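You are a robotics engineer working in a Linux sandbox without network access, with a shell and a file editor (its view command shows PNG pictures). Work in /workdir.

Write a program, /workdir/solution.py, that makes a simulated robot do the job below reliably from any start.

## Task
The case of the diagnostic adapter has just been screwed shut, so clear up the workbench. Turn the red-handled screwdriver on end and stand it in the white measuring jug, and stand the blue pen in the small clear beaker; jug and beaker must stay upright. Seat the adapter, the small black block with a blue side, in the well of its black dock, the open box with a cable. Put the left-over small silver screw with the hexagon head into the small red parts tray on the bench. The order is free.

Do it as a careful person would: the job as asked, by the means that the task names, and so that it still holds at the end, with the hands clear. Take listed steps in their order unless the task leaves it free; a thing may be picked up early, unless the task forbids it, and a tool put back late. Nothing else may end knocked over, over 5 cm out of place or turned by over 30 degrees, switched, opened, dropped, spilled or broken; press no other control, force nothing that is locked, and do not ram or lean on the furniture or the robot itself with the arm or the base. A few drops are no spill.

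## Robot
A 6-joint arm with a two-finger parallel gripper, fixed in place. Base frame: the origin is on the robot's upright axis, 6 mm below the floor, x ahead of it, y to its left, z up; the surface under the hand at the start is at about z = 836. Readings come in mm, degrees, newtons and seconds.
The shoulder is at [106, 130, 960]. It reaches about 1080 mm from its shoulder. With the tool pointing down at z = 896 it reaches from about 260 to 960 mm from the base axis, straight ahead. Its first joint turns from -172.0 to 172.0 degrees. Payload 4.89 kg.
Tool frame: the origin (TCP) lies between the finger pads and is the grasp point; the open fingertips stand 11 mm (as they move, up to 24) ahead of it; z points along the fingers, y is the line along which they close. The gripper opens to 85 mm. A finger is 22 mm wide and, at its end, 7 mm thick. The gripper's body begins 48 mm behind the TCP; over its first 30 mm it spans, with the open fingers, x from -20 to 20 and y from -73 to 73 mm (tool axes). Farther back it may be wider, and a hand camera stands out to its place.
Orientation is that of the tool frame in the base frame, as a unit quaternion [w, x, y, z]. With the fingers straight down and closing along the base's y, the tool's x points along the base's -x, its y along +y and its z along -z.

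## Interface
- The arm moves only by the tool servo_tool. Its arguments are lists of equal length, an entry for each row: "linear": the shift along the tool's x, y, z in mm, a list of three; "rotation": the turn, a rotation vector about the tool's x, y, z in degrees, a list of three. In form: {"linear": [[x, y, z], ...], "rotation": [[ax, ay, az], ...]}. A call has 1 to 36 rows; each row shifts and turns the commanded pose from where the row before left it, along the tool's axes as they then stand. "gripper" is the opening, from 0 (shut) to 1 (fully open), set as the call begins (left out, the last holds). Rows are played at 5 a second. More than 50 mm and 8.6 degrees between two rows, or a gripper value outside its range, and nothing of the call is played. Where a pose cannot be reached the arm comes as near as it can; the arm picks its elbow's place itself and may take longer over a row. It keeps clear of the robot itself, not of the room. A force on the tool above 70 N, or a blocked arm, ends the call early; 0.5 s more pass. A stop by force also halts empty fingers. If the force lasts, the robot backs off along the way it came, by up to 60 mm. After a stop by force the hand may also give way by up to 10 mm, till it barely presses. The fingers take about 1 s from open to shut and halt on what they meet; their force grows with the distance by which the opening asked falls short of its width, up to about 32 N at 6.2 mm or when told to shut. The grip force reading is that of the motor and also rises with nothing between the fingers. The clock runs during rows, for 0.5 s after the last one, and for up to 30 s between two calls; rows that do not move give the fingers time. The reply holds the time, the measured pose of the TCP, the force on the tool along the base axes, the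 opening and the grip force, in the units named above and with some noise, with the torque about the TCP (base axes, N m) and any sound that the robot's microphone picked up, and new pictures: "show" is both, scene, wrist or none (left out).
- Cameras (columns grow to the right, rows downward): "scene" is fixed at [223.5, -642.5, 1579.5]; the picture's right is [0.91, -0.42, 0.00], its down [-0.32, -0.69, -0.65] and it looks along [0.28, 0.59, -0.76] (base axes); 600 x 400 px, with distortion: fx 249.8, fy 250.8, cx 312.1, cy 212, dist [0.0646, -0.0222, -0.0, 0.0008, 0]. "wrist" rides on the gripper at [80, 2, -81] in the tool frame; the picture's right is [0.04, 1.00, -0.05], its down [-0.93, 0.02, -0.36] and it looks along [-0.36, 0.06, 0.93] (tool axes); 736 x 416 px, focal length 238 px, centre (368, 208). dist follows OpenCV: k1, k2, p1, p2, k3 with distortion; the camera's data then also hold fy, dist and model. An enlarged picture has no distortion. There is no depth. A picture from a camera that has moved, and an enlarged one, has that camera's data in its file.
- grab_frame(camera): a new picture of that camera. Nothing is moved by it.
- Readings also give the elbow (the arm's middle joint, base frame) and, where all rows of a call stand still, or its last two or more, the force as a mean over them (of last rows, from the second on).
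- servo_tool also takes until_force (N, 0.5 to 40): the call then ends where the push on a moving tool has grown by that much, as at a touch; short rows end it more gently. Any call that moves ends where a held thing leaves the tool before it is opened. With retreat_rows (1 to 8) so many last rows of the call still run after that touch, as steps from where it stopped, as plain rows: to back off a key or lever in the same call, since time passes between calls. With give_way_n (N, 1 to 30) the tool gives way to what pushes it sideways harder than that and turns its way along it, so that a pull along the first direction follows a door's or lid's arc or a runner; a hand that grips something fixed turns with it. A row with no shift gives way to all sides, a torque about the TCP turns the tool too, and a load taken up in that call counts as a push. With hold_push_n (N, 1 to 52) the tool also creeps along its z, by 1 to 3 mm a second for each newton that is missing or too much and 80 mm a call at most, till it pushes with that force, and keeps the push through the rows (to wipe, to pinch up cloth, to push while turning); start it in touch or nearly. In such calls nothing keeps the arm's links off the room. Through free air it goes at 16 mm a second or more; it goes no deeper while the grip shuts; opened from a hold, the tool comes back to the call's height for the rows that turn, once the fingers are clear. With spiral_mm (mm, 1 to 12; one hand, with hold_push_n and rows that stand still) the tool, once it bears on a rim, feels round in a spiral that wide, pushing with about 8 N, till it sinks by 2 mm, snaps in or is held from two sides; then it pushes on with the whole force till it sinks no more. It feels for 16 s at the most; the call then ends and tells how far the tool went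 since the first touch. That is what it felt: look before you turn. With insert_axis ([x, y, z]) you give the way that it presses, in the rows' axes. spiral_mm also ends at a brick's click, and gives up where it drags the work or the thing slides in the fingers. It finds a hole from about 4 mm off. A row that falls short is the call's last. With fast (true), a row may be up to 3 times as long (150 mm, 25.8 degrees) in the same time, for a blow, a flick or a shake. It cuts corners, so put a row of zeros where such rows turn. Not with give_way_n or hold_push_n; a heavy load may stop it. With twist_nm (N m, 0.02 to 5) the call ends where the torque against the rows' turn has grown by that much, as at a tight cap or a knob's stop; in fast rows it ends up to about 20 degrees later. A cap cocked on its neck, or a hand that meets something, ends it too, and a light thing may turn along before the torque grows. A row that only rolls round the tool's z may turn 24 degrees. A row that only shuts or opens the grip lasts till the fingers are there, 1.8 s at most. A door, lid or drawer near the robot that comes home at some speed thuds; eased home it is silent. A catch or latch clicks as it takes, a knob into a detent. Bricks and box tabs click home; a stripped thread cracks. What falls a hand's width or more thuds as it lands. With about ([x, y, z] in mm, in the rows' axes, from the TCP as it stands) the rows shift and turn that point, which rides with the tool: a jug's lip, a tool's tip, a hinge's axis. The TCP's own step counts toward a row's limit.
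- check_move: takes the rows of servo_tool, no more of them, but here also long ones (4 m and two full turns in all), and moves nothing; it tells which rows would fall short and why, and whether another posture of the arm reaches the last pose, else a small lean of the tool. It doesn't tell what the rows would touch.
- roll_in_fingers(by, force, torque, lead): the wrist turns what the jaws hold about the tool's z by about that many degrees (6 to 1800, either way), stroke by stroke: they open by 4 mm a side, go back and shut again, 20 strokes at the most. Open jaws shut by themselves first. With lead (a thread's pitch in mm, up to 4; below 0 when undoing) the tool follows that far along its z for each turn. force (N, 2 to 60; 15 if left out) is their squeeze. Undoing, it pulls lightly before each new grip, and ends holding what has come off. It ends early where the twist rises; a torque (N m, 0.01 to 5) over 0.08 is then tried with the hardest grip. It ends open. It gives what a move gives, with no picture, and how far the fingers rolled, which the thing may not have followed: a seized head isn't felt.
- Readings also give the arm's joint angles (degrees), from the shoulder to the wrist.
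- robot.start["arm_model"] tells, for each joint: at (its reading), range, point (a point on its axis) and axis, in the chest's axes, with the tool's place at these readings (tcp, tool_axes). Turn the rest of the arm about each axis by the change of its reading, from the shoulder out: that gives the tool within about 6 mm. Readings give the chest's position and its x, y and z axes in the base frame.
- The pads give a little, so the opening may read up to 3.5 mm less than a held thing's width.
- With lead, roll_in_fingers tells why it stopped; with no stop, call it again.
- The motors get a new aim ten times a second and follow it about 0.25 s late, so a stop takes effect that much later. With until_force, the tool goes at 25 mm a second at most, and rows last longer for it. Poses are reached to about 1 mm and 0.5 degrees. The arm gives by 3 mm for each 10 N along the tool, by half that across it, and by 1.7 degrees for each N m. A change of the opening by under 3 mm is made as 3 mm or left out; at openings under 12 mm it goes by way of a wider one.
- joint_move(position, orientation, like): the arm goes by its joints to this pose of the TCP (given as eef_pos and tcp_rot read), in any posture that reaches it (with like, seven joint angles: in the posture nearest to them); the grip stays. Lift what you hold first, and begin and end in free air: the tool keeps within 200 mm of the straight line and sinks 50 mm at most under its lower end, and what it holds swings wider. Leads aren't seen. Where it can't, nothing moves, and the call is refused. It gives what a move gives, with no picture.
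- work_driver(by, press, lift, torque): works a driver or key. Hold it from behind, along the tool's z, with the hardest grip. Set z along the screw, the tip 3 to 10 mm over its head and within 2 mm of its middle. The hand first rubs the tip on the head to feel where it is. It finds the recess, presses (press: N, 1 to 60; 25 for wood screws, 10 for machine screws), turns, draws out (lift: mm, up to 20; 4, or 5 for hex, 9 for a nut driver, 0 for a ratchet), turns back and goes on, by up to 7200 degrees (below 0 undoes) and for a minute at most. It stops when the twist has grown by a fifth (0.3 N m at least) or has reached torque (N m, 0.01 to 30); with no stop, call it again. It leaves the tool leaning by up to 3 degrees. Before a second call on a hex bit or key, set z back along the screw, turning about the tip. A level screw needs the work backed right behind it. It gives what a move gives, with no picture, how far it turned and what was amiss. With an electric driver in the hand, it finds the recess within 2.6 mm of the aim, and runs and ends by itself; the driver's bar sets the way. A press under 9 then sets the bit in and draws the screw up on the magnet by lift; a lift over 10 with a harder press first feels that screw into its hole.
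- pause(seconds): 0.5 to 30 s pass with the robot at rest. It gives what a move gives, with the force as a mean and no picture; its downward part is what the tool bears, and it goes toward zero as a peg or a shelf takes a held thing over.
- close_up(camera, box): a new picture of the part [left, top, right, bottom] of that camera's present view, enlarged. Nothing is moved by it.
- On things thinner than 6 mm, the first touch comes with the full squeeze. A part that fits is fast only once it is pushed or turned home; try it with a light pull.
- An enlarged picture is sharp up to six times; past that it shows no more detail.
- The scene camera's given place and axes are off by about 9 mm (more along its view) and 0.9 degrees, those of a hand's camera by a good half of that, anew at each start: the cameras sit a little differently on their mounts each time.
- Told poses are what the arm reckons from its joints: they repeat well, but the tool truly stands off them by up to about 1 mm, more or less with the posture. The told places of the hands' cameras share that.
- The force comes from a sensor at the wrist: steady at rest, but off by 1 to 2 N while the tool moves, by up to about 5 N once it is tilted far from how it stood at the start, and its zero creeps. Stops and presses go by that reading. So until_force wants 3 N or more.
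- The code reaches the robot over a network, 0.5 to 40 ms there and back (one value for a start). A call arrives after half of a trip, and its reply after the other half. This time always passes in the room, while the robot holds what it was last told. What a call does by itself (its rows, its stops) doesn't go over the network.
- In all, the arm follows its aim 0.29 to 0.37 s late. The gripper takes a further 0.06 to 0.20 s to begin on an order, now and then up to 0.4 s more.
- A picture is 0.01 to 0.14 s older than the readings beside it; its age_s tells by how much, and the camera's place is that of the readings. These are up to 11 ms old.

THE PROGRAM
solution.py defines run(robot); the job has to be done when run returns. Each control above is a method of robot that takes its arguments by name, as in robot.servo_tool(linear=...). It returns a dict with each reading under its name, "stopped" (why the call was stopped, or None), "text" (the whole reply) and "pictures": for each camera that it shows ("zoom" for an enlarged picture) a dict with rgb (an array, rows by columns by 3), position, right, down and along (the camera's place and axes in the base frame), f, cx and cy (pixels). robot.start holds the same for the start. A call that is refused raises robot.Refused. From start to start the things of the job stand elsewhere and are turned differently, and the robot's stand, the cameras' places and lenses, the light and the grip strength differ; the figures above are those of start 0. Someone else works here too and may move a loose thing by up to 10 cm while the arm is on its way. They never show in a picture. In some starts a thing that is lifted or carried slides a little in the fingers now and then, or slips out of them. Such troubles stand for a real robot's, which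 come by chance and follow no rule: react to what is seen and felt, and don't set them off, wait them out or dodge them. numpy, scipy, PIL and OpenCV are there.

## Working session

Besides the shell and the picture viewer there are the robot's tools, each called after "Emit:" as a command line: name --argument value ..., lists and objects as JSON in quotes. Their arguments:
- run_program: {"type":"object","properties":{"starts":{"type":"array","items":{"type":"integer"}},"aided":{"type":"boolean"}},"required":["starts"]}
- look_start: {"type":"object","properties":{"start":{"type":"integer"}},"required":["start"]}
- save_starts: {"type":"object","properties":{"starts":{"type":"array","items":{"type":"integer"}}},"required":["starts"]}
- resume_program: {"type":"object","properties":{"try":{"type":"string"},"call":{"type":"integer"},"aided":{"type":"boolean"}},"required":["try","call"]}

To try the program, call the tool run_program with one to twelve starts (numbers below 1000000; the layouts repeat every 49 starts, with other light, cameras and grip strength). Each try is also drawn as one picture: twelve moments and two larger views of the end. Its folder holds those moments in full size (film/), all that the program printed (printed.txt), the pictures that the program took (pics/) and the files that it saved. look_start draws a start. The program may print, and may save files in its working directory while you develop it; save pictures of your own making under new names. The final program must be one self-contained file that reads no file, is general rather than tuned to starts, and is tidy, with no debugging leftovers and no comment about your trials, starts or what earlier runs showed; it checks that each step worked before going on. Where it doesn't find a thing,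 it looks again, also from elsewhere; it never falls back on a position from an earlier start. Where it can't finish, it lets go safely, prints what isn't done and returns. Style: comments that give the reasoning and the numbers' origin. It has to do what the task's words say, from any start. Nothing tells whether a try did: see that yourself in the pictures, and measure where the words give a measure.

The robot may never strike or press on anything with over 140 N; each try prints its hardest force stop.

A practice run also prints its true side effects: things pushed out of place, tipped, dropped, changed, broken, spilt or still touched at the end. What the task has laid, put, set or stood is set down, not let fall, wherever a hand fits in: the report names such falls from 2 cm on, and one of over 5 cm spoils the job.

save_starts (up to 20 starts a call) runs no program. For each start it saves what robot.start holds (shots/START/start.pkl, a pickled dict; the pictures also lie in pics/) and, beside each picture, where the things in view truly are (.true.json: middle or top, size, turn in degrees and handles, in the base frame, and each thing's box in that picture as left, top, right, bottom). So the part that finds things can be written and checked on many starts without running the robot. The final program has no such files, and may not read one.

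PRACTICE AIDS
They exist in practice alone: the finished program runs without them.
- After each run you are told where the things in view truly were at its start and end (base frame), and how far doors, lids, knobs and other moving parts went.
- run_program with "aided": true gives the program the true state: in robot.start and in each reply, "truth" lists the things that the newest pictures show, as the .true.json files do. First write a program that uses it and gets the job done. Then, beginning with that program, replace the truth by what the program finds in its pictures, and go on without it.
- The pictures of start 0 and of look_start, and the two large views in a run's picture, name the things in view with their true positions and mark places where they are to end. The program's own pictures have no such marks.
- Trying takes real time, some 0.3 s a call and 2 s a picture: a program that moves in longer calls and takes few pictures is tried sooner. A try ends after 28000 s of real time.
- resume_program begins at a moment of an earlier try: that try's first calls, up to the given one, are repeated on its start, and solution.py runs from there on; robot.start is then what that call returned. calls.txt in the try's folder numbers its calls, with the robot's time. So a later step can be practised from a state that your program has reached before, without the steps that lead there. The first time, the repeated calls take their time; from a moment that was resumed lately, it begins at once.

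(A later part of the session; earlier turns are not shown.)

```bash
cd /workdir && sed -n 931,1320p solution.py
```

```text
    def close_up(self, camera, pixels):
        """The enlarged picture of the box round some pixels; at least 60 wide, as more zoom adds no detail."""
        size = np.array(self.robot.start["pictures"][camera]["rgb"].shape[1::-1])
        low = np.clip(pixels.min(0), 0, size - 60)
        high = np.clip(pixels.max(0), low + 60, size)
        return self.robot.close_up(camera=camera, box=[int(v) for v in (*low, *high)])["pictures"]["zoom"]


# --------------------------------------------------------------------------- keeping clear

class Solid:
    """The box round some points (given in a frame), its upright edges rounded as far as the points allow."""

    def __init__(self, frame, points):
        low, high = np.min(points, 0), np.max(points, 0)
        self.inward, self.half = inverse(frame @ shift(*(low + high) / 2)), (high - low) / 2
        short_of_corner = (self.half - abs(points - (low + high) / 2))[:, :2].sum(1).min()
        self.rounding = min(short_of_corner / (2 - np.sqrt(2)), *self.half[:2])

    def distance(self, points):
        """How far points lie outside; below 0 inside."""
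        x, y, z = np.moveaxis(abs(apply(self.inward, points)) - self.half, -1, 0)
        for_corner = self._beyond(x + self.rounding, y + self.rounding) - self.rounding
        return self._beyond(for_corner, z)

    @staticmethod
    def _beyond(a, b):
        return np.sqrt(np.maximum(a, 0) ** 2 + np.maximum(b, 0) ** 2) + np.minimum(np.maximum(a, b), 0)


class Room:
    """The bench, what stands round it, and where the things on it were last seen."""

    # Corners in the bench's frame: the wall, the socket rail on it with its plugs, the cabinets
    # at either end, and the tool trolley in front.
    SURROUNDINGS = [[(725, -900, -900), (1500, 2500, 2000)], [(590, -900, 490), (1500, 2500, 780)],
                    [(-900, 1600, -900), (1500, 2500, 2000)], [(-900, -900, -900), (1500, -30, 2000)],
                    [(-900, 1050, -900), (-30, 2500, 110)]]
    # Tall things first, as they hide others; the screw last, as glints on the others look like it.
    KINDS = [COMPUTER, BOTTLE, JUG, BEAKER, TRAY, REMOTE, DOCK, STAMP, ADAPTER, SCREWDRIVER, PEN, SCREW]

    def __init__(self, bench):
        self.bench, self.height = bench, bench[2, 3]
        self.places = {}
        self.fallen = set()  # things that slipped out: their places are mere guesses, and they may lie anyhow
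        self.refuted = {kind: [] for kind in self.KINDS}  # where each seemed to be till a closer look was taken
        self.plan = Plan(bench, (-30, 0), BENCH, 2)
        self.bare = np.zeros(self.plan.shape, np.float32)

    def take_stock(self, views, kinds=KINDS):
        """Find things in pictures of the whole bench, and how far each spot is from things that are not tracked."""
        bare = self.plan.most(views, "wood", 2) > 0.5
        for kind in self.KINDS:
            if kind in kinds:
                score, place = find(kind, views, self.plan, self.possible(kind, self.refuted[kind]))
                # From so far off, a poor match for the screw is still worth a closer look.
                if score > kind.least_score / (3 if kind is SCREW else 1):
                    self.places[kind] = place
                else:
                    self.refuted[kind].clear()
            if kind in self.places and kind not in self.fallen:
                bare |= self.plan.footprint([apply(self.places[kind], piece) for piece in kind.pieces], 10)
                self.mask(views, kind, kind.pieces)
        bare = np.pad(bare[1:-1, 1:-1], 1).astype(np.uint8)
        self.bare = cv2.distanceTransform(bare, cv2.DIST_L2, 5) * self.plan.cell

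    def lose(self, kind, place):
        """Note that a thing now lies somehow, somewhere below a pose."""
        self.places[kind] = shift(*place[:2, 3], self.height + kind.rest) @ turn("z", heading_of(place[:3, 0]))
        self.fallen.add(kind)

    def may_be_near(self, kind, other, margin):
        """Whether a thing's middle is within a margin of another thing, or nobody knows where it is."""
        return other in self.places and (kind not in self.places or length(
            (self.places[kind] - self.places[other])[:2, 3]) < other.size[0] / 2 + margin)

    def mask(self, views, kind, pieces):
        """Leave a known thing out of views, so that it is not taken for another one."""
        for view, piece in itertools.product(views, pieces):
            view.hide(apply(self.places[kind], piece), 2 + kind.rest / 25)

    def possible(self, kind, refuted=()):
        """A test of whether a thing can rest at a pose: on the bench, and not where another one is."""
        solids, inward = self.solids([kind, *self.fallen]), inverse(self.bench)

        def test(place):
            foot = place[:3, 3] + (0, 0, 8 - kind.rest)
            return (apply(inward, [foot])[0, 0] > -10 and all(solid.distance([foot])[0] > 0 for solid in solids)
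                    and all(length((place - other)[:3, 3]) > 15 for other in refuted))
        return test

    def solids(self, ignore=()):
        return [Solid(self.bench, corners) for corners in self.SURROUNDINGS] + [
            Solid(place, piece) for kind, place in self.places.items() if kind not in ignore
            for piece in kind.hollow or kind.pieces]

    def leeways(self, margin=100):
        """The spaces into which someone may have moved beaker and jug, which a sideways knock would tip over."""
        return [Solid(self.places[kind], (kind.points[:, None] + turned_part((0, margin))).reshape(-1, 3))
                for kind in VESSELS if kind in self.places]


@dataclass
class Load:
    """A thing in the hand: its pose in the tool frame, the gap that frees it, and a close-up of it in that pose."""
    kind: Kind
    grip: np.ndarray
    opening: float
    look: View = None

    @property
    def pieces(self):
        return [apply(self.grip, piece) for piece in self.kind.pieces]

    @property
    def end(self):
        """The frame at that end of its first part which is on the camera's side, x pointing outward."""
        facing = turn("z", 0 if self.grip[0, 0] > 0 else 180)
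        return self.grip @ facing @ shift(apply(facing, self.kind.pieces[0])[:, 0].max())

    @property
    def spheres(self):
        radius = 1.15 * self.kind.rest + 2
        reach = self.kind.size[0] / 2 - 0.7 * radius
        middles = apply(self.grip, vector(np.linspace(-reach, reach, 9), 0, 0))
        return np.column_stack([middles, np.full(len(middles), radius)])


class Planner:
    """Picks poses and routes that the arm reaches and that keep it clear of the room and of itself."""

    # Room to spare on the way, and the least height there: the things that are not tracked are lower.
    SPARE, FLOOR = 20.0, 25.0

    def __init__(self, arm, room):
        self.arm, self.room, self.kinematics = arm, room, arm.kinematics

    def clearance(self, joints, gap, load=None, leeways=(), ignore=(), floor=FLOOR):
        """For each posture, the least distance from arm, hand and load to anything else."""
        hand = np.vstack([hand_spheres(gap, self.arm.camera)] + ([load.spheres] if load else []))
        middles, radii = apply(self.kinematics.tool_pose(joints), hand[:, :3]), hand[:, 3]
        links = self.kinematics.links(joints)

        def off(capsules):
            # The robot's own shape is known exactly, so these distances count threefold.
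            return 3 * np.min([(distance_to_segment(middles, start, end) - radii).min(1) - radius
                               for start, end, radius in capsules], 0)

        least = off(links[:5])
        for (start, end, radius), shares in zip(links[1:], (np.linspace(0.5, 1, 4), (0, 1), np.linspace(0, 1, 13),
                                                            *[np.linspace(0, 1, 5)] * 3)):
            middles = np.hstack([middles, start + (end - start) * np.array(shares)[:, None]])
            radii = np.r_[radii, np.full(len(shares), radius + 6)]
        least = np.minimum(least, off(Kinematics.POST))
        above = (middles[..., 2] - radii).min(1) - self.room.height
        # With no floor the fingertips may come down to the bench, and then nothing else may.
        least = np.minimum(least, above - floor if floor else 10 * (above + 5))
        for solid in (*self.room.solids(ignore), *leeways):
            least = np.minimum(least, (solid.distance(middles) - radii).min(1))
        return least

    def merits(self, stages, gap, **options):
        """Rate ways to go through the same few stages (stages x ways x 4 x 4); -inf where it cannot be done."""
        # The tool does not turn between stages, so the mean of two poses is the one half way.
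        joints, reached = self.kinematics.joints_for(np.concatenate([stages, (stages[1:] + stages[:-1]) / 2]))
        fits = reached.all(0) & (np.ptp(joints, axis=0).max(-1) < 60)
        merits = np.full(len(fits), -np.inf)
        if fits.any():
            joints, limits = joints[:, fits], self.kinematics.limits
            room = np.min([self.clearance(stage, gap, **options) for stage in joints], 0)
            slack = np.minimum(joints - limits[:, 0], limits[:, 1] - joints).min((0, 2))
            # The first millimetres of room and degrees of slack are worth the most.
            cramped = 40 * np.exp(-np.maximum(room, -2) / 8) + 15 * np.exp(-slack / 6)
            merits[fits] = np.where(room > -2, -cramped, -np.inf)
        return merits

    def headroom(self, tool, gap, load, leeways):
        """How far the tool has to rise from a pose to be out of some leeways; 0 if the arm cannot go there."""
        rises = np.arange(0, 160, 10)
        joints, reached = self.kinematics.joints_for(shift(z=rises) @ tool)
        room = np.minimum(self.clearance(joints, gap, load), self.SPARE)
        passable = np.logical_and.accumulate(reached & (room > room[0] - 3))
        return rises[np.argmax(passable & (self.clearance(joints, gap, load, leeways) >= room))]

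    def route(self, goal, gap, load, leeways):
        """Postures through which the joints can turn evenly from here to a tool pose."""
        kinematics = self.kinematics
        last, reached = kinematics.joints_for(goal)
        if not reached:
            raise Setback("a pose is out of reach")
        ends = np.array([self.arm.joints, last])
        leeways = [leeway for leeway in leeways if self.clearance(ends, gap, load, [leeway]).min() > 10]
        # Stops on offer: either end raised, drawn in or swung aside, as it is or with the tool upright.
        end, up, inward, aside = combinations((0, 1), (0, 60, 150, 260), (0, 110, 260), (-9, 0, 9))
        bearing = np.radians(ends[end, 0])
        stops, reached = kinematics.joints_for(shift(-inward * np.cos(bearing), -inward * np.sin(bearing), up)
                                               @ kinematics.tool_pose(ends)[end])
        stops[:, 0] += aside
        stops = stops[reached]
        upright = stops.copy()
        upright[:, 3], upright[:, 4] = stops[:, 1] + stops[:, 2], 90
        nodes = np.vstack([ends, stops, upright[upright[:, 3] < kinematics.limits[3, 1]]])
        spare = np.minimum(self.clearance(nodes, gap, load, leeways), self.SPARE)
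        kept = np.r_[True, True, spare[2:] >= self.SPARE]
        nodes, spare = nodes[kept], spare[kept]
        # About how many mm the hand moves for a degree of each joint; each stop costs as much as 100 mm.
        spans = length((nodes[:, None] - nodes) * (11, 11, 8, 5, 5, 4))
        costs, proven = spans + 100, set()
        for _ in range(400):
            totals, before = dijkstra(costs, indices=0, return_predecessors=True)
            if np.isinf(totals[1]):
                break
            chain = [1]
            while chain[0]:
                chain.insert(0, before[chain[0]])
            for a, b in set(zip(chain, chain[1:])) - proven:
                shares = np.linspace(0, 1, int(spans[a, b] / 15) + 2)
                # Out of a tight spot, the room has to grow by a tenth of the way gone.
                needed = np.minimum(spare[a] + 0.1 * spans[a, b] * shares, spare[b] + 0.1 * spans[a, b] * (1 - shares))
                room = self.clearance(nodes[a] + shares[:, None] * (nodes[b] - nodes[a]), gap, load, leeways)
                if (room < np.minimum(needed, self.SPARE) - 3).any():
                    costs[a, b] = costs[b, a] = np.inf
                    break
                proven.add((a, b))
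            else:
                return list(nodes[chain[1:]])
        raise Setback("no clear way for the arm")

    def viewpoint(self, points, gap, unlike=(), aslant=0):
        """A tool pose with a good view of some points: about so far aslant, and not as from the eyes `unlike`."""
        middle = (points.min(0) + points.max(0)) / 2
        outward = heading_of(middle - self.kinematics.root)
        distance, slant, sideways, roll = combinations((230, 290, 360, 450), np.arange(-30, 46, 15),
                                                       np.arange(-40, 41, 20), np.arange(-150, 151, 30))
        sights = shift(*middle) @ turn("z", outward) @ turn("x", sideways) @ turn("y", 180 - slant) @ shift(z=-distance)
        # Half way between the picture's edge and the fingertips, the camera looks 10 degrees off the tool's axis.
        poses = sights @ turn("z", roll) @ turn("y", 10) @ shift(*-self.arm.camera[:3, 3])
        eyes = sights[:, :3, 3]
        shown = self.arm.in_sight(apply(inverse(poses), points), gap)
        lines = middle + (eyes - middle)[:, None] * np.linspace(0.1, 1, 19)[:, None]
        in_front = np.min([solid.distance(lines).min(1) for solid in self.room.solids()
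                           if solid.half[2] > 20 and solid.distance(middle[None])[0] > 0], 0)
        effort = length(self.kinematics.joints_for(poses)[0] - self.arm.joints)
        merits = (self.merits(poses[None], gap, leeways=self.room.leeways(), floor=70)
                  + 60 * shown.mean(1) + 60 * ramp(in_front, -20, 40)
                  - 0.04 * distance - 0.25 * abs(np.hypot(slant, sideways) - aslant) - 0.04 * effort)
        if unlike:
            apart = np.min([length(unit(eyes - middle) - unit(eye - middle)) for eye in unlike], 0)
            merits += 40 * ramp(apart, 0, 0.6 + aslant / 100)
        if np.isinf(merits.max()):
            raise Setback("no place to look from")
        return poses[merits.argmax()]


# --------------------------------------------------------------------------- ways to take and to put

# The hand comes down on a thing, and lifts it, by this much; on thin things the fingertips skim the bench.
LIFT, SKIM = 55.0, 1.0


@dataclass
class Grasp:
    """A tool pose in a thing's frame, the thing's width there, and how much less it is liked than the best."""
    tool: np.ndarray
    width: float
    cost: float
    skew: float = 0  # the fingers come down so many degrees askew, and swing the thing into line as they shut

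    @property
    def opening(self):
        # 7 mm to spare on each side: things are seen to within 2, and may lie 20 from each other.
        skew = np.radians(abs(self.skew))
        return min((self.width + 14 + 2 * PAD_HALF_WIDTH * np.sin(skew)) / np.cos(skew), FULL_GAP)

    def work(self, place):
        """The tool's pose at a thing that lies so."""
        tips = shift(*apply(self.tool, [(0, 0, fingertip(self.width))])[0])
        return place @ tips @ turn("z", self.skew) @ inverse(tips) @ self.tool

    def load(self, kind):
        return Load(kind, inverse(self.tool), replace(self, skew=0).opening)


def grasp(kind, aim, heading, tilt, width, lowest, cost):
    """Fingers that point at `aim`, tilted toward `heading`, their lowest corner so far above the thing's foot."""
    sine, cosine = np.sin(np.radians(tilt)), np.cos(np.radians(tilt))
    back = fingertip(width) + (lowest + PAD_HALF_WIDTH * abs(sine) - kind.rest - aim[2]) / cosine
    return Grasp(shift(*aim) @ turn("z", heading) @ turn("y", -tilt) @ turn("x", 180) @ shift(z=-back), width, cost)


def rod_grasps(rod, width, lowest, marks, tilts):
    """Grasps at some marks along a rod; the first mark and the first tilt are liked best.

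    Every degree that the fingers tilt toward the point is one less that the hand has to lie over
    when the rod stands, and brings the point farther into the camera's view; but it leaves less
    of the pads on the rod. The camera is on the point's side unless the wrist cannot turn so.
    Grasps near the point, or tilted far from it, only serve to fetch the rod out of a tight spot.
    """
    return [grasp(rod, (x, 0, 0), heading, -tilt if heading else tilt, width, lowest,
                  0.3 * abs(x - marks[0]) + 0.4 * abs(tilt - tilts[0]) + (20 if heading else 0))
            for x, tilt, heading in itertools.product(marks, tilts, (0, 180))]


def skewed(grasps):
    """The last resort for a rod that lies crosswise where the hand only gets to by tilting."""
    return [replace(option, skew=skew, cost=option.cost + 20 + 0.4 * abs(skew))
            for option in grasps for skew in (-65, -45, -22, 22, 45, 65)]


@dataclass
class Ways:
    """Ways to put a thing down: for each its pose at rest, the pose that it comes from, and a cost."""
    rests: np.ndarray
    hovers: np.ndarray
    costs: np.ndarray
    upended: bool = False

    def at(self, frame):
        return Ways(frame @ self.rests, frame @ self.hovers, self.costs, self.upended)

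    def stages(self, grip):
        """The tool's poses when it holds the thing so: before, as it lets go, and after."""
        hovers, rests = self.hovers @ inverse(grip), self.rests @ inverse(grip)
        # The fingers leave a standing rod sideways, and rise above its end.
        return np.array([hovers, rests, shift(z=45) @ rests @ shift(z=-40) if self.upended else hovers])


def standing_ways(rod, vessel, most_lean):
    """Ways to stand a rod point down in a vessel, in the vessel's frame.

    Leaning it away from the hand keeps the hand more upright and leaves it little way to topple.
    Where the hand does not fit in all the way, the rod may slide down its last 15 mm by itself.
    """
    lean, bearing, roll, above = combinations(most_lean * np.array([1, 0.6, 0.1]), np.arange(0, 360, 12),
                                              np.arange(-90, 91, 30), (0, 15))
    depth = vessel.size[2] - VESSEL_FLOOR
    # As much room is left at the point as at the rim.
    aside = depth * np.tan(np.radians(lean)) / 2 + (rod.rest - 5) / 2 * lean / most_lean
    upended = turn("y", 90 + lean) @ turn("x", 180 + roll) @ shift(-rod.size[0] / 2)
    # The point comes in through the middle of the mouth, from 25 mm above it.
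    return Ways(turn("z", bearing) @ shift(-aside, 0, VESSEL_FLOOR + above - vessel.rest) @ upended,
                turn("z", bearing) @ shift(aside * 25 / depth, 0, vessel.rest + 25) @ upended,
                0.8 * (most_lean - lean) + 0.06 * abs(roll) + 0.9 * above, upended=True)


def straight_down(rests, costs=0):
    return Ways(rests, shift(z=LIFT) @ rests, costs + np.zeros(len(rests)))


@dataclass(eq=False)
class Chore:
    """A thing, its home, the ways to take it and the ways to put it there (in the home's frame)."""
    thing: Kind
    home: Kind
    grasps: list
    ways: Ways


CHORES = [
    # The well is 23 mm deep, so the fingers stay 27 above the adapter's foot. Taken by its ends it
    # leaves them just 2.5 mm a side; that is for places that the arm reaches in no other way.
    Chore(ADAPTER, DOCK,
          [grasp(ADAPTER, (0, 0, 13), heading, tilt, 80 if heading % 180 else 46, 27,
                 0.2 * abs(tilt) + (25 if heading % 180 else 0))
           for heading in (0, 90, 180, 270) for tilt in range(-48, 49, 8)],
          straight_down(shift(z=WELL_FLOOR - DOCK.rest + ADAPTER.rest) @ turn("z", np.array([0, 180])))),
    Chore(SCREW, TRAY,
          [grasp(SCREW, (3, 0, -1.5), heading, tilt, 35 if heading % 180 else 13, SKIM,
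                 0.5 * abs(tilt) + (20 if heading % 180 else 0))
           for heading in (0, 90, 180, 270) for tilt in range(-32, 33, 8)],
          straight_down(shift(z=TRAY_FLOOR - TRAY.rest + SCREW.rest) @ turn("z", np.arange(0, 360, 15)))),
    Chore(PEN, BEAKER,
          rod_grasps(PEN, 9, SKIM, (-32, -50, 5, 42), (20, -44, -28, -10, 5, 30, 40))
          + skewed(rod_grasps(PEN, 9, SKIM, (-20, -56, 44), (20, 30, 40, 10, 0, -10, -20, -30, -40))),
          standing_ways(PEN, BEAKER, 20)),
    # Where its handle lies hard against something, it is fetched by its shaft.
    Chore(SCREWDRIVER, JUG,
          rod_grasps(SCREWDRIVER, 24, 2.5, (-56, -74), (34, -44, -28, -10, 5, 20, 44))
          + rod_grasps(SCREWDRIVER, 6, 2.5, (25, 55, 85), (0, -20, 20)),
          standing_ways(SCREWDRIVER, JUG, 22)),
]


def seen_at_home(chore, at, views):
    """A thing's pose if two views show it in its home, which is `at` a pose; else None."""
    if chore.thing is ADAPTER:
        # Were it 6 mm higher than seated, the views would differ on its label's place by over 3.
        place = at @ chore.ways.rests[0]
        first, second = (label_offset(place, view) for view in views)
        return place if length(first - second) < 3.5 and length(first + second) / 2 < 9 else None
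```

```bash
cd /workdir && sed -n 1321,1800p solution.py
```

```text
    if chore.thing is SCREW:
        floor = Plan(at @ shift(z=TRAY_FLOOR - TRAY.rest), (-95, -60), (95, 60), 1)
        score, place = best_of(match for view in views for match in screw_matches([view], floor))
    else:
        score, place = find_standing(chore.thing, chore.home, at, views)
    return place if score > 0.55 else None


# --------------------------------------------------------------------------- the job

# The bench's top as the task gives it; the true height is found from the pictures.
ROUGH_HEIGHT = 836.0
# Hand poses for looking the bench over: x and y on it, height, heading and tilt. The right half
# comes first, as the trolley on the left can pass for wood until more of the bench is seen.
SURVEY = [(130, 550, 390, 0, -5), (130, 330, 420, -5, 25), (250, 450, 420, -80, 10), (390, 520, 390, 0, 18),
          (390, 860, 380, -25, 18), (330, 1020, 400, 70, 12), (150, 1080, 420, 25, -8), (150, 800, 420, 0, 5)]
# Nearly shut, the fingers hide the least.
LOOKING_GAP = 4.0
# A touch; the force reading is off by up to 2 N while the tool moves.
TOUCH = 4.0


class Job:
    def __init__(self, robot):
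        self.arm = Arm(robot)
        self.room = self.planner = self.load = None
        self.way_out = None  # the pose to back out to while the hand is down among the things
        self.doubted = {}  # where things were when they last seemed to have been moved
        self.start = self.arm.pose
        self.chance = np.random.default_rng(0)

    # ---- looking

    def get_bearings(self):
        """Look the bench over from high above anything on it, and find the camera's mount and all things."""
        arm = self.arm
        views = [arm.view()]
        for stop in SURVEY:
            joints, reached = arm.kinematics.joints_for(self.survey_pose(find_bench(views, ROUGH_HEIGHT), *stop))
            # So high up, the post's head lets the arm swing no farther to the right.
            joints[0] = max(joints[0], -90)
            if reached and not arm.glide([joints], gap=LOOKING_GAP):
                views.append(arm.view())
        arm.mount, height = calibrate(views, ROUGH_HEIGHT)
        for view in views:
            view.pose = view.told @ arm.mount
        self.room = Room(find_bench(views, height))
        self.planner = Planner(arm, self.room)
        self.room.take_stock(views)
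        # The hand does not go down while something that it could knock over is unaccounted for.
        missing = [kind for kind in Room.KINDS if kind not in self.room.places and kind.rest > 20]
        if missing:
            self.search(missing)

    def survey_pose(self, bench, x, y, height, heading, tilt):
        goal, root = bench @ shift(x, y, height) @ turn("z", heading) @ turn("y", 180 - tilt), self.arm.kinematics.root
        # At this height the arm reaches from 420 to 660 mm out.
        out = (goal[:3, 3] - root)[:2]
        goal[:2, 3] = root[:2] + unit(out) * np.clip(length(out), 420, 660)
        return goal

    def search(self, kinds):
        """Look the whole bench over again for some things, from other places than before."""
        views = []
        for stop in SURVEY[::-1]:
            goal = self.survey_pose(self.room.bench, *stop + self.chance.uniform(-1, 1, 5) * (60, 90, 0, 30, 5))
            with despite_setbacks():
                self.travel(goal, LOOKING_GAP)
                views.append(self.arm.view())
        self.room.take_stock(views or [self.arm.view()], kinds)

    def look_at(self, place, size, earlier, aslant=0):
        """Go and take a picture of a box and what is round it, from another side than the earlier ones."""
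        near, wide = (apply(place, block(size + (2 * margin, 2 * margin, 0), 30)) for margin in (50, 110))
        eyes = [view.eye for view in earlier]
        self.travel(self.planner.viewpoint(near, LOOKING_GAP, eyes, aslant), LOOKING_GAP)
        return self.arm.view(wide)

    def find_near(self, kind, place, views, margin):
        """The thing's pose if the views show it within a margin of a place, else None."""
        room, half = self.room, kind.size[0] / 2 + margin
        for other in set(room.places) - {kind, *room.fallen}:
            room.mask(views[-1:], other, other.hollow or other.pieces)
        plan = Plan(shift(*place[:2, 3], room.height), (-half, -half), (half, half), 1 if kind is SCREW else 2)
        score, seen = find(kind, views, plan, room.possible(kind), place, kind in room.fallen and len(views) > 1)
        return seen if score > kind.least_score else None

    def locate(self, kind):
        """Go and see where a thing is now; give the views that show it."""
        places, fallen = self.room.places, kind in self.room.fallen
        # Someone may have moved it by 100 mm; after a fall it may have rolled twice as far.
        size, margin = (kind.size + (120, 120, 0), 200) if fallen else (kind.size, 125)
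        for _ in range(2):
            if kind not in places:
                self.search([kind])
            views = []
            while kind in places and len(views) < 3:
                place = places[kind]
                views.append(self.look_at(place, size, views))
                seen = self.find_near(kind, place, views, margin)
                if seen is not None:
                    places[kind] = seen
                    # One view tells that it has stayed; a new place, or the adapter's close fit, takes two.
                    if len(views) > 1 or (length((seen - place)[:3, 3]) < 8 and not fallen and kind is not ADAPTER):
                        return views
            if kind in places:
                self.room.refuted[kind].append(places.pop(kind))
        raise Setback(f"the {kind.name} is nowhere to be seen")

    def adapter_roll(self, views):
        """By how many degrees the adapter is rolled from having its label on top."""
        place = self.room.places[ADAPTER]
        for more in (True, True, False):
            for roll in (0, 90, -90):
                if any(length(label_offset(place @ turn("x", roll), view)) < 8 for view in views):
                    return roll
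            if more:
                views = [*views, self.look_at(place, ADAPTER.size, views, aslant=40)]
        # With no label in sight, a quarter turn either way brings it out.
        return 90

    def doubt(self, kind):
        """Give up the step, as a thing seems to have moved; unless it seemed so before and was found to be there."""
        place, before = self.room.places[kind], self.doubted.get(kind)
        if before is None or length((place - before)[:3, 3]) > 6:
            self.doubted[kind] = place
            raise Setback(f"the {kind.name} seems to have been moved")

    def confirm(self, kind):
        """From right above a thing, make sure that it is still there; seen aslant, shadows shift it by up to 8 mm."""
        place = self.room.places[kind]
        # One view does not do for a thing that lies on another one.
        if place[2, 3] < self.room.height + kind.rest + 5:
            seen = self.find_near(kind, place, [self.arm.view(apply(place, block(kind.size + (80, 80, 0))))], 40)
            if seen is None or length((seen - place)[:3, 3]) > 12:
                self.doubt(kind)

    def confirm_home(self, home):
        """Look past the load, and make sure that no bare wood shows where its home should be."""
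        view = self.arm.view()
        for piece in self.load.pieces:
            view.hide(apply(self.arm.pose, piece), 6)
        points = home.pieces[0]
        inside = apply(self.room.places[home], points * (1 - 4 / abs(points).max(0)))
        covered = cv2.fillConvexPoly(np.zeros_like(view.open), view.outline(inside), 1) * view.open
        # A white wall takes on up to 0.65 of the warmth of the wood beside it.
        bare = (covered * view.tones["wood"] / 255 * ramp(view.warmth, 0.65, 0.85)).sum() / (covered.sum() + 300)
        # The tray fills the picture, and the white balance then makes much of it look like wood.
        if bare > (0.6 if home is TRAY else 0.15):
            self.doubt(home)

    def look_at_load(self):
        """A close-up of the held rod, as a view in the tool frame."""
        view = self.arm.view(apply(self.arm.pose @ self.load.end, block((70, 30, 16), 0, (-13, 0, 0))))
        view.pose = self.arm.camera
        return view

    def load_has_slid(self):
        """Whether the held rod has moved in the hand since the last look; if so, allow for it."""
        load, look = self.load, self.look_at_load()
        pads = shift(z=fingertip(self.arm.gap) - load.kind.rest / 2)
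        motion = slid_in_hand(load.kind, load.end, pads, load.look, look)
        # With the background its edges seem to move by a pixel, which makes up to 5 mm of distance.
        if length((motion @ load.end - load.end)[:3, 3]) < 7:
            return False
        load.grip, load.look = motion @ load.grip, look
        return True

    def is_done(self, chore):
        """Go and see whether a thing is in its home, and the home upright."""
        thing, home, places = chore.thing, chore.home, self.room.places
        views = []
        for _ in range(3):
            views.append(self.look_at(places[home] @ shift(z=home.rest / 2), home.size * (1, 1, 1.5), views))
            if len(views) > 1:
                at = fit(home, places[home], views)
                place = seen_at_home(chore, at, views[-2:])
                if place is not None and agreement(home, at, views) > 0.4:
                    places[thing], places[home] = place, at
                    self.room.fallen.discard(thing)
                    return True
        return False

    # ---- moving

    def unless_stopped(self, stopped):
        """Give up the step if a move ended early or the load has gone."""
        if self.load and (self.arm.gap < 3 or "left the tool" in (stopped or "")):
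            load, self.load = self.load, None
            self.room.lose(load.kind, self.arm.pose @ load.grip)
            raise Setback(f"the {load.kind.name} slipped out of the fingers")
        if stopped:
            raise Setback(f"a move ended early: {stopped}")

    def travel(self, goal, gap=None, homeward=False):
        """Go to a pose. The hand leaves a vessel's leeway straight up, and enters it only from above and by feel."""
        arm, planner = self.arm, self.planner
        # A load's way home stays low, so that a slip does no harm; it only heeds a leeway in which it begins.
        leeways = [leeway for leeway in self.room.leeways() if not homeward or leeway.distance([arm.pose[:3, 3]]) < 0]
        bulk = max(arm.gap, gap or 0), self.load, leeways
        rise, descent = (planner.headroom(end, *bulk) for end in (arm.pose, goal))
        if rise:
            self.unless_stopped(arm.follow([shift(z=rise) @ arm.pose], 0.6, settle=0))
        self.unless_stopped(arm.glide(planner.route(shift(z=descent) @ goal, *bulk), 0.6 if self.load else 1.0, gap))
        if descent:
            self.unless_stopped(arm.feel(goal, TOUCH))

    def feel(self, goal, gently=0):
        stopped = self.arm.feel(goal, TOUCH, gently)
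        self.unless_stopped(None if "as much as was asked" in (stopped or "") else stopped)

    def lower(self, goal, beyond):
        """Feel the way down to a pose, or a few mm beyond it; give how far above it the hand came to rest."""
        self.way_out = self.arm.pose
        self.feel(shift(z=-beyond) @ goal, beyond + 6)
        return self.arm.pose[2, 3] - goal[2, 3]

    def back_out(self, *through):
        way, self.way_out = [*through, self.way_out], None
        self.unless_stopped(self.arm.follow(way, 0.4))

    # ---- handling

    def best_way(self, load, ways):
        """The merit and the tool's stages of the best of some ways to put a load down."""
        stages = ways.stages(load.grip)
        merits = self.planner.merits(stages, load.opening, ignore=[load.kind], floor=0) - ways.costs
        return merits.max(), stages[:, merits.argmax()]

    def choose_grasp(self, kind, options, ways):
        """The grasp that suits both where the thing lies and the ways to put it down."""
        works = [option.work(self.room.places[kind]) for option in options]
        # A thing that is swung round needs room as well.
        merits = [self.planner.merits(np.array([[work], [shift(z=LIFT) @ work]]), option.opening, ignore=[kind],
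                                      floor=0, load=option.load(kind) if option.skew else None)[0] - option.cost
                  for work, option in zip(works, options)]
        rated = []
        for k in np.argsort(merits)[::-1]:
            # The fingers have to close on the level. Putting down only lowers a merit, so poor ones are skipped.
            if abs(works[k][2, 1]) < 0.5 and merits[k] > best_of(rated)[0]:
                # A grasp that does not lead there still serves to lay the thing somewhere better.
                onward = max(self.best_way(options[k].load(kind), ways)[0], -200)
                rated.append((merits[k] + onward, options[k]))
        if not rated:
            raise Setback(f"the hand cannot get at the {kind.name}")
        return best_of(rated)[1]

    def take(self, kind, option):
        """Take a thing with a grasp and lift it."""
        arm, places = self.arm, self.room.places
        work = option.work(places[kind])
        self.travel(shift(z=LIFT) @ work, option.opening)
        self.confirm(kind)
        self.unless_stopped(arm.follow([shift(z=LIFT - 10) @ work], 0.4, settle=0))
        # Thin things leave no room for the 2 mm by which the bench's height may be off. So the
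        # fingers touch it, allowing for how much farther they will reach once they are shut.
        thin = places[kind][2, 3] < self.room.height + 8
        lengthening = (fingertip(option.width) - fingertip(option.opening)) * work[2, 2]
        short = self.lower(shift(z=lengthening) @ work, 6) if thin else self.lower(work, 0)
        if short > (5 if kind in self.room.fallen else 3.5):
            raise Setback(f"the fingers met something on their way down to the {kind.name}")
        if thin:
            self.unless_stopped(arm.follow([shift(z=short + SKIM + 0.4) @ work], 0.2))
        if kind is ADAPTER:
            # Once they are shut on it, the black fingers cannot be told from it.
            self.unless_stopped(arm.follow([]))
            self.confirm(kind)
        arm.set_gap(0)
        place = arm.pose @ inverse(option.tool)
        # A rod that has been pushed along itself still fills the fingers, so see where it ends.
        seen = run_along(kind, place, [arm.view()], 90)[1] if kind in RODS else place
        off = length((seen - place)[:3, 3])
        if off > 20 or not 0.8 * option.width - 4 < arm.gap < min(option.width + 6, option.opening - 2.5):
            arm.set_gap(option.opening)
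            raise Setback(f"the fingers missed the {kind.name}")
        self.load = replace(option.load(kind), grip=inverse(arm.pose) @ (seen if off > 5 else place))
        if kind in RODS:
            self.load.look = self.look_at_load()
        del places[kind]
        self.room.fallen.discard(kind)
        self.back_out()

    def set_down(self, ways, home=None):
        """Carry the load to the best of some ways, lower it till it rests, let go and draw back."""
        arm, kind, opening = self.arm, self.load.kind, self.load.opening
        for _ in range(3):
            merit, (hover, rest, away) = self.best_way(self.load, ways)
            if merit == -np.inf:
                raise Setback(f"the {kind.name} cannot be put down there as it is held")
            self.travel(hover, homeward=home is not None)
            if not (kind in RODS and self.load_has_slid()):
                break
        else:
            raise Setback(f"the {kind.name} keeps sliding in the fingers")
        if home:
            self.confirm_home(home)
        # Pressed on its point a rod would turn in the fingers, so it stops at the floor; the rest is felt down.
        short = self.lower(rest, 0 if ways.upended else 8)
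        if home:
            self.confirm_home(home)
            if not (self.seat(hover, rest, short) if home is DOCK else short < 14):
                raise Setback(f"the {kind.name} did not go into the {home.name}")
        self.room.places[kind], self.load = arm.pose @ self.load.grip, None
        arm.set_gap(opening)
        self.way_out = away
        self.back_out(*[arm.pose @ shift(z=-30)] * ways.upended)

    def seat(self, hover, rest, short):
        """Get the adapter down to the well's floor if it has stopped short; tell whether it is there.

        The dock's cable may loop back over the well on its way to the wall. Brought in from inside
        that loop, just over the rim, the adapter pushes it off; so the corners away from the wall
        are tried first. Each sweep runs 2.5 mm past the middle, in case it was the rim that stopped
        it, and then back. Touching the rim also tells the adapter's height, should it have slid.
        """
        depth, axes = DOCK.size[2] - WELL_FLOOR, self.room.places[DOCK][:3, :3]
        corners = vector(*combinations((-1, 1), (-1, 1)), 0)
        for corner in corners[np.argsort(corners @ axes.T @ self.room.bench[:3, 0])]:
            aside, past = shift(*axes @ (corner * (28, 48, 0))), shift(*axes @ (-2.5 * corner))
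            stages = aside @ np.array([[hover], [shift(z=depth) @ rest]])
            if short > 2.5 and self.planner.merits(stages, self.arm.gap, ignore=[DOCK], floor=0)[0] > -np.inf:
                self.way_out = aside @ hover
                self.back_out(hover)
                rest = shift(z=self.lower(stages[1, 0], 8)) @ rest
                self.unless_stopped(self.arm.follow([shift(z=2) @ self.arm.pose], 0.2))
                for aim in (past @ rest, rest):
                    if short > 2.5:
                        self.feel(shift(z=depth + 2) @ aim)
                        short = self.lower(aim, 8)
                self.way_out = hover
        return short <= 2.5

    def free_spots(self, kind, near):
        """Ways to lay a thing on bare wood, well clear of the others and not far from a pose."""
        room = self.room
        x, y, heading = combinations(np.arange(95, 480, 35), np.arange(200, 1400, 35), np.arange(0, 360, 30))
        rests = room.bench @ shift(x, y, kind.rest) @ turn("z", heading)
        marks = apply(rests, vector(np.linspace(-0.5, 0.5, 7) * kind.size[0], 0, 0))
        distances = [solid.distance(marks) for solid in room.solids() + room.leeways(50)]
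        free = np.min([sample(room.bare, room.plan.cells(marks)), *distances], (0, 2)) - kind.size[1] / 2
        costs = 60 * ramp(free, 50, 0) + 0.02 * length((rests - near)[:, :3, 3])
        chosen = np.argsort(costs)[:400]
        return straight_down(rests[chosen], costs[chosen])

    def empty_hand(self):
        """After a setback: back out, and lay down what the hand holds; failing that, right where it is."""
        for _ in range(3):
            with despite_setbacks():
                if self.way_out is not None:
                    self.back_out()
                if self.load:
                    self.set_down(self.free_spots(self.load.kind, self.arm.pose))
        with despite_setbacks():
            if self.load:
                self.lower(shift(z=self.room.height - self.arm.pose[2, 3]) @ self.arm.pose, 0)
                self.arm.set_gap(self.load.opening)
                self.load = None
                self.back_out()

    def lay_adapter_anew(self, grasps, ways, width=52):
        """Move the adapter from where it has fallen. On its side it is 50 mm across, and more if it lies on a cable."""
        grasps = [replace(option, width=max(option.width, width)) for option in grasps]
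        self.take(ADAPTER, self.choose_grasp(ADAPTER, grasps, ways))
        self.set_down(ways)
        self.room.lose(ADAPTER, self.room.places[ADAPTER])

    def clear_dock(self, chore):
        """If the adapter has fallen onto its dock, lay it on the bench, where it settles on a face."""
        dock, views = self.room.places[DOCK], []
        for _ in range(2):
            views.append(self.look_at(dock @ shift(z=ADAPTER.rest), DOCK.size + (0, 0, ADAPTER.size[2]), views))
        place = find_on_dock(dock, views)
        if place is not None:
            self.room.places[ADAPTER] = place
            # Cocked on an edge it is up to 60 mm across.
            self.lay_adapter_anew(chore.grasps, self.free_spots(ADAPTER, place), 60)

    def turn_upright(self, chore, views):
        """Unless the adapter has its label on top, give it a quarter turn and begin anew.

        The hand tilts half of that one way to take it, and the other way to lay it down. Where
        the arm cannot do so yet, it lays the adapter as it is, with its label toward the robot.
        """
        place = self.room.places[ADAPTER]
        if abs(place[2, 0]) > 0.5:
            # On its end, it may be tipped toward any of its four sides.
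            self.lay_adapter_anew([replace(option, tool=turn("x", side) @ option.tool) for option in chore.grasps
                                   for side in (0, 90, 180, 270)], self.free_spots(ADAPTER, place))
            raise Setback("the adapter stood on its end")
        roll = self.adapter_roll(views)
        if roll:
            spots = self.free_spots(ADAPTER, place)
            label_away = (spots.rests @ turn("x", roll))[:, :3, 2] @ self.room.bench[:3, 0]
            rests = np.concatenate([spots.rests @ turn("x", -roll), spots.rests])
            costs = np.concatenate([spots.costs, spots.costs + 120 + 50 * label_away])
            self.lay_adapter_anew(chore.grasps, straight_down(rests, costs))
            raise Setback("the adapter lay on its side")

    def do(self, chore):
        """One go at a chore; it ends in a Setback unless the thing is seen to be at home."""
        thing, home, room = chore.thing, chore.home, self.room
        if thing in room.fallen and room.may_be_near(thing, home, 80):
            if self.is_done(chore):
                return
            if home is DOCK:
                self.clear_dock(chore)
        # The hand stands out by up to 110 mm, so a vessel within 210 may have been moved into its way.
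        for vessel in VESSELS:
            if vessel is not home and room.may_be_near(thing, vessel, 210):
                self.locate(vessel)
        self.locate(home)
        views = self.locate(thing)
        if thing is ADAPTER:
            self.turn_upright(chore, views)
        ways = chore.ways.at(room.places[home])
        self.take(thing, self.choose_grasp(thing, chore.grasps, ways))
        self.set_down(ways, home)
        # Till it is seen there, it may have come to rest anyhow.
        room.fallen.add(thing)
        if not self.is_done(chore):
            raise Setback(f"the {thing.name} is not seen in the {home.name}")

    def attempt(self, chore):
        """Have a go at a chore and tell whether it is done. Either way the hand ends empty and in free air."""
        with despite_setbacks():
            if self.room is None:
                self.get_bearings()
            self.do(chore)
            return True
        self.empty_hand()
        return False

    def withdraw(self):
        with despite_setbacks():
            if self.room:
                self.travel(self.start)


def run(robot):
    job, left = Job(robot), CHORES
    # What resists gets further rounds, when the other things are out of its way.
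    for _ in range(3):
        left = [chore for chore in left if not any(job.attempt(chore) for _ in range(5))]
    job.withdraw()
    for chore in left:
        print(f"Not done: the {chore.thing.name} is not in the {chore.home.name}.")
    if not left:
        print("All four things are seen to be in their places.")
```

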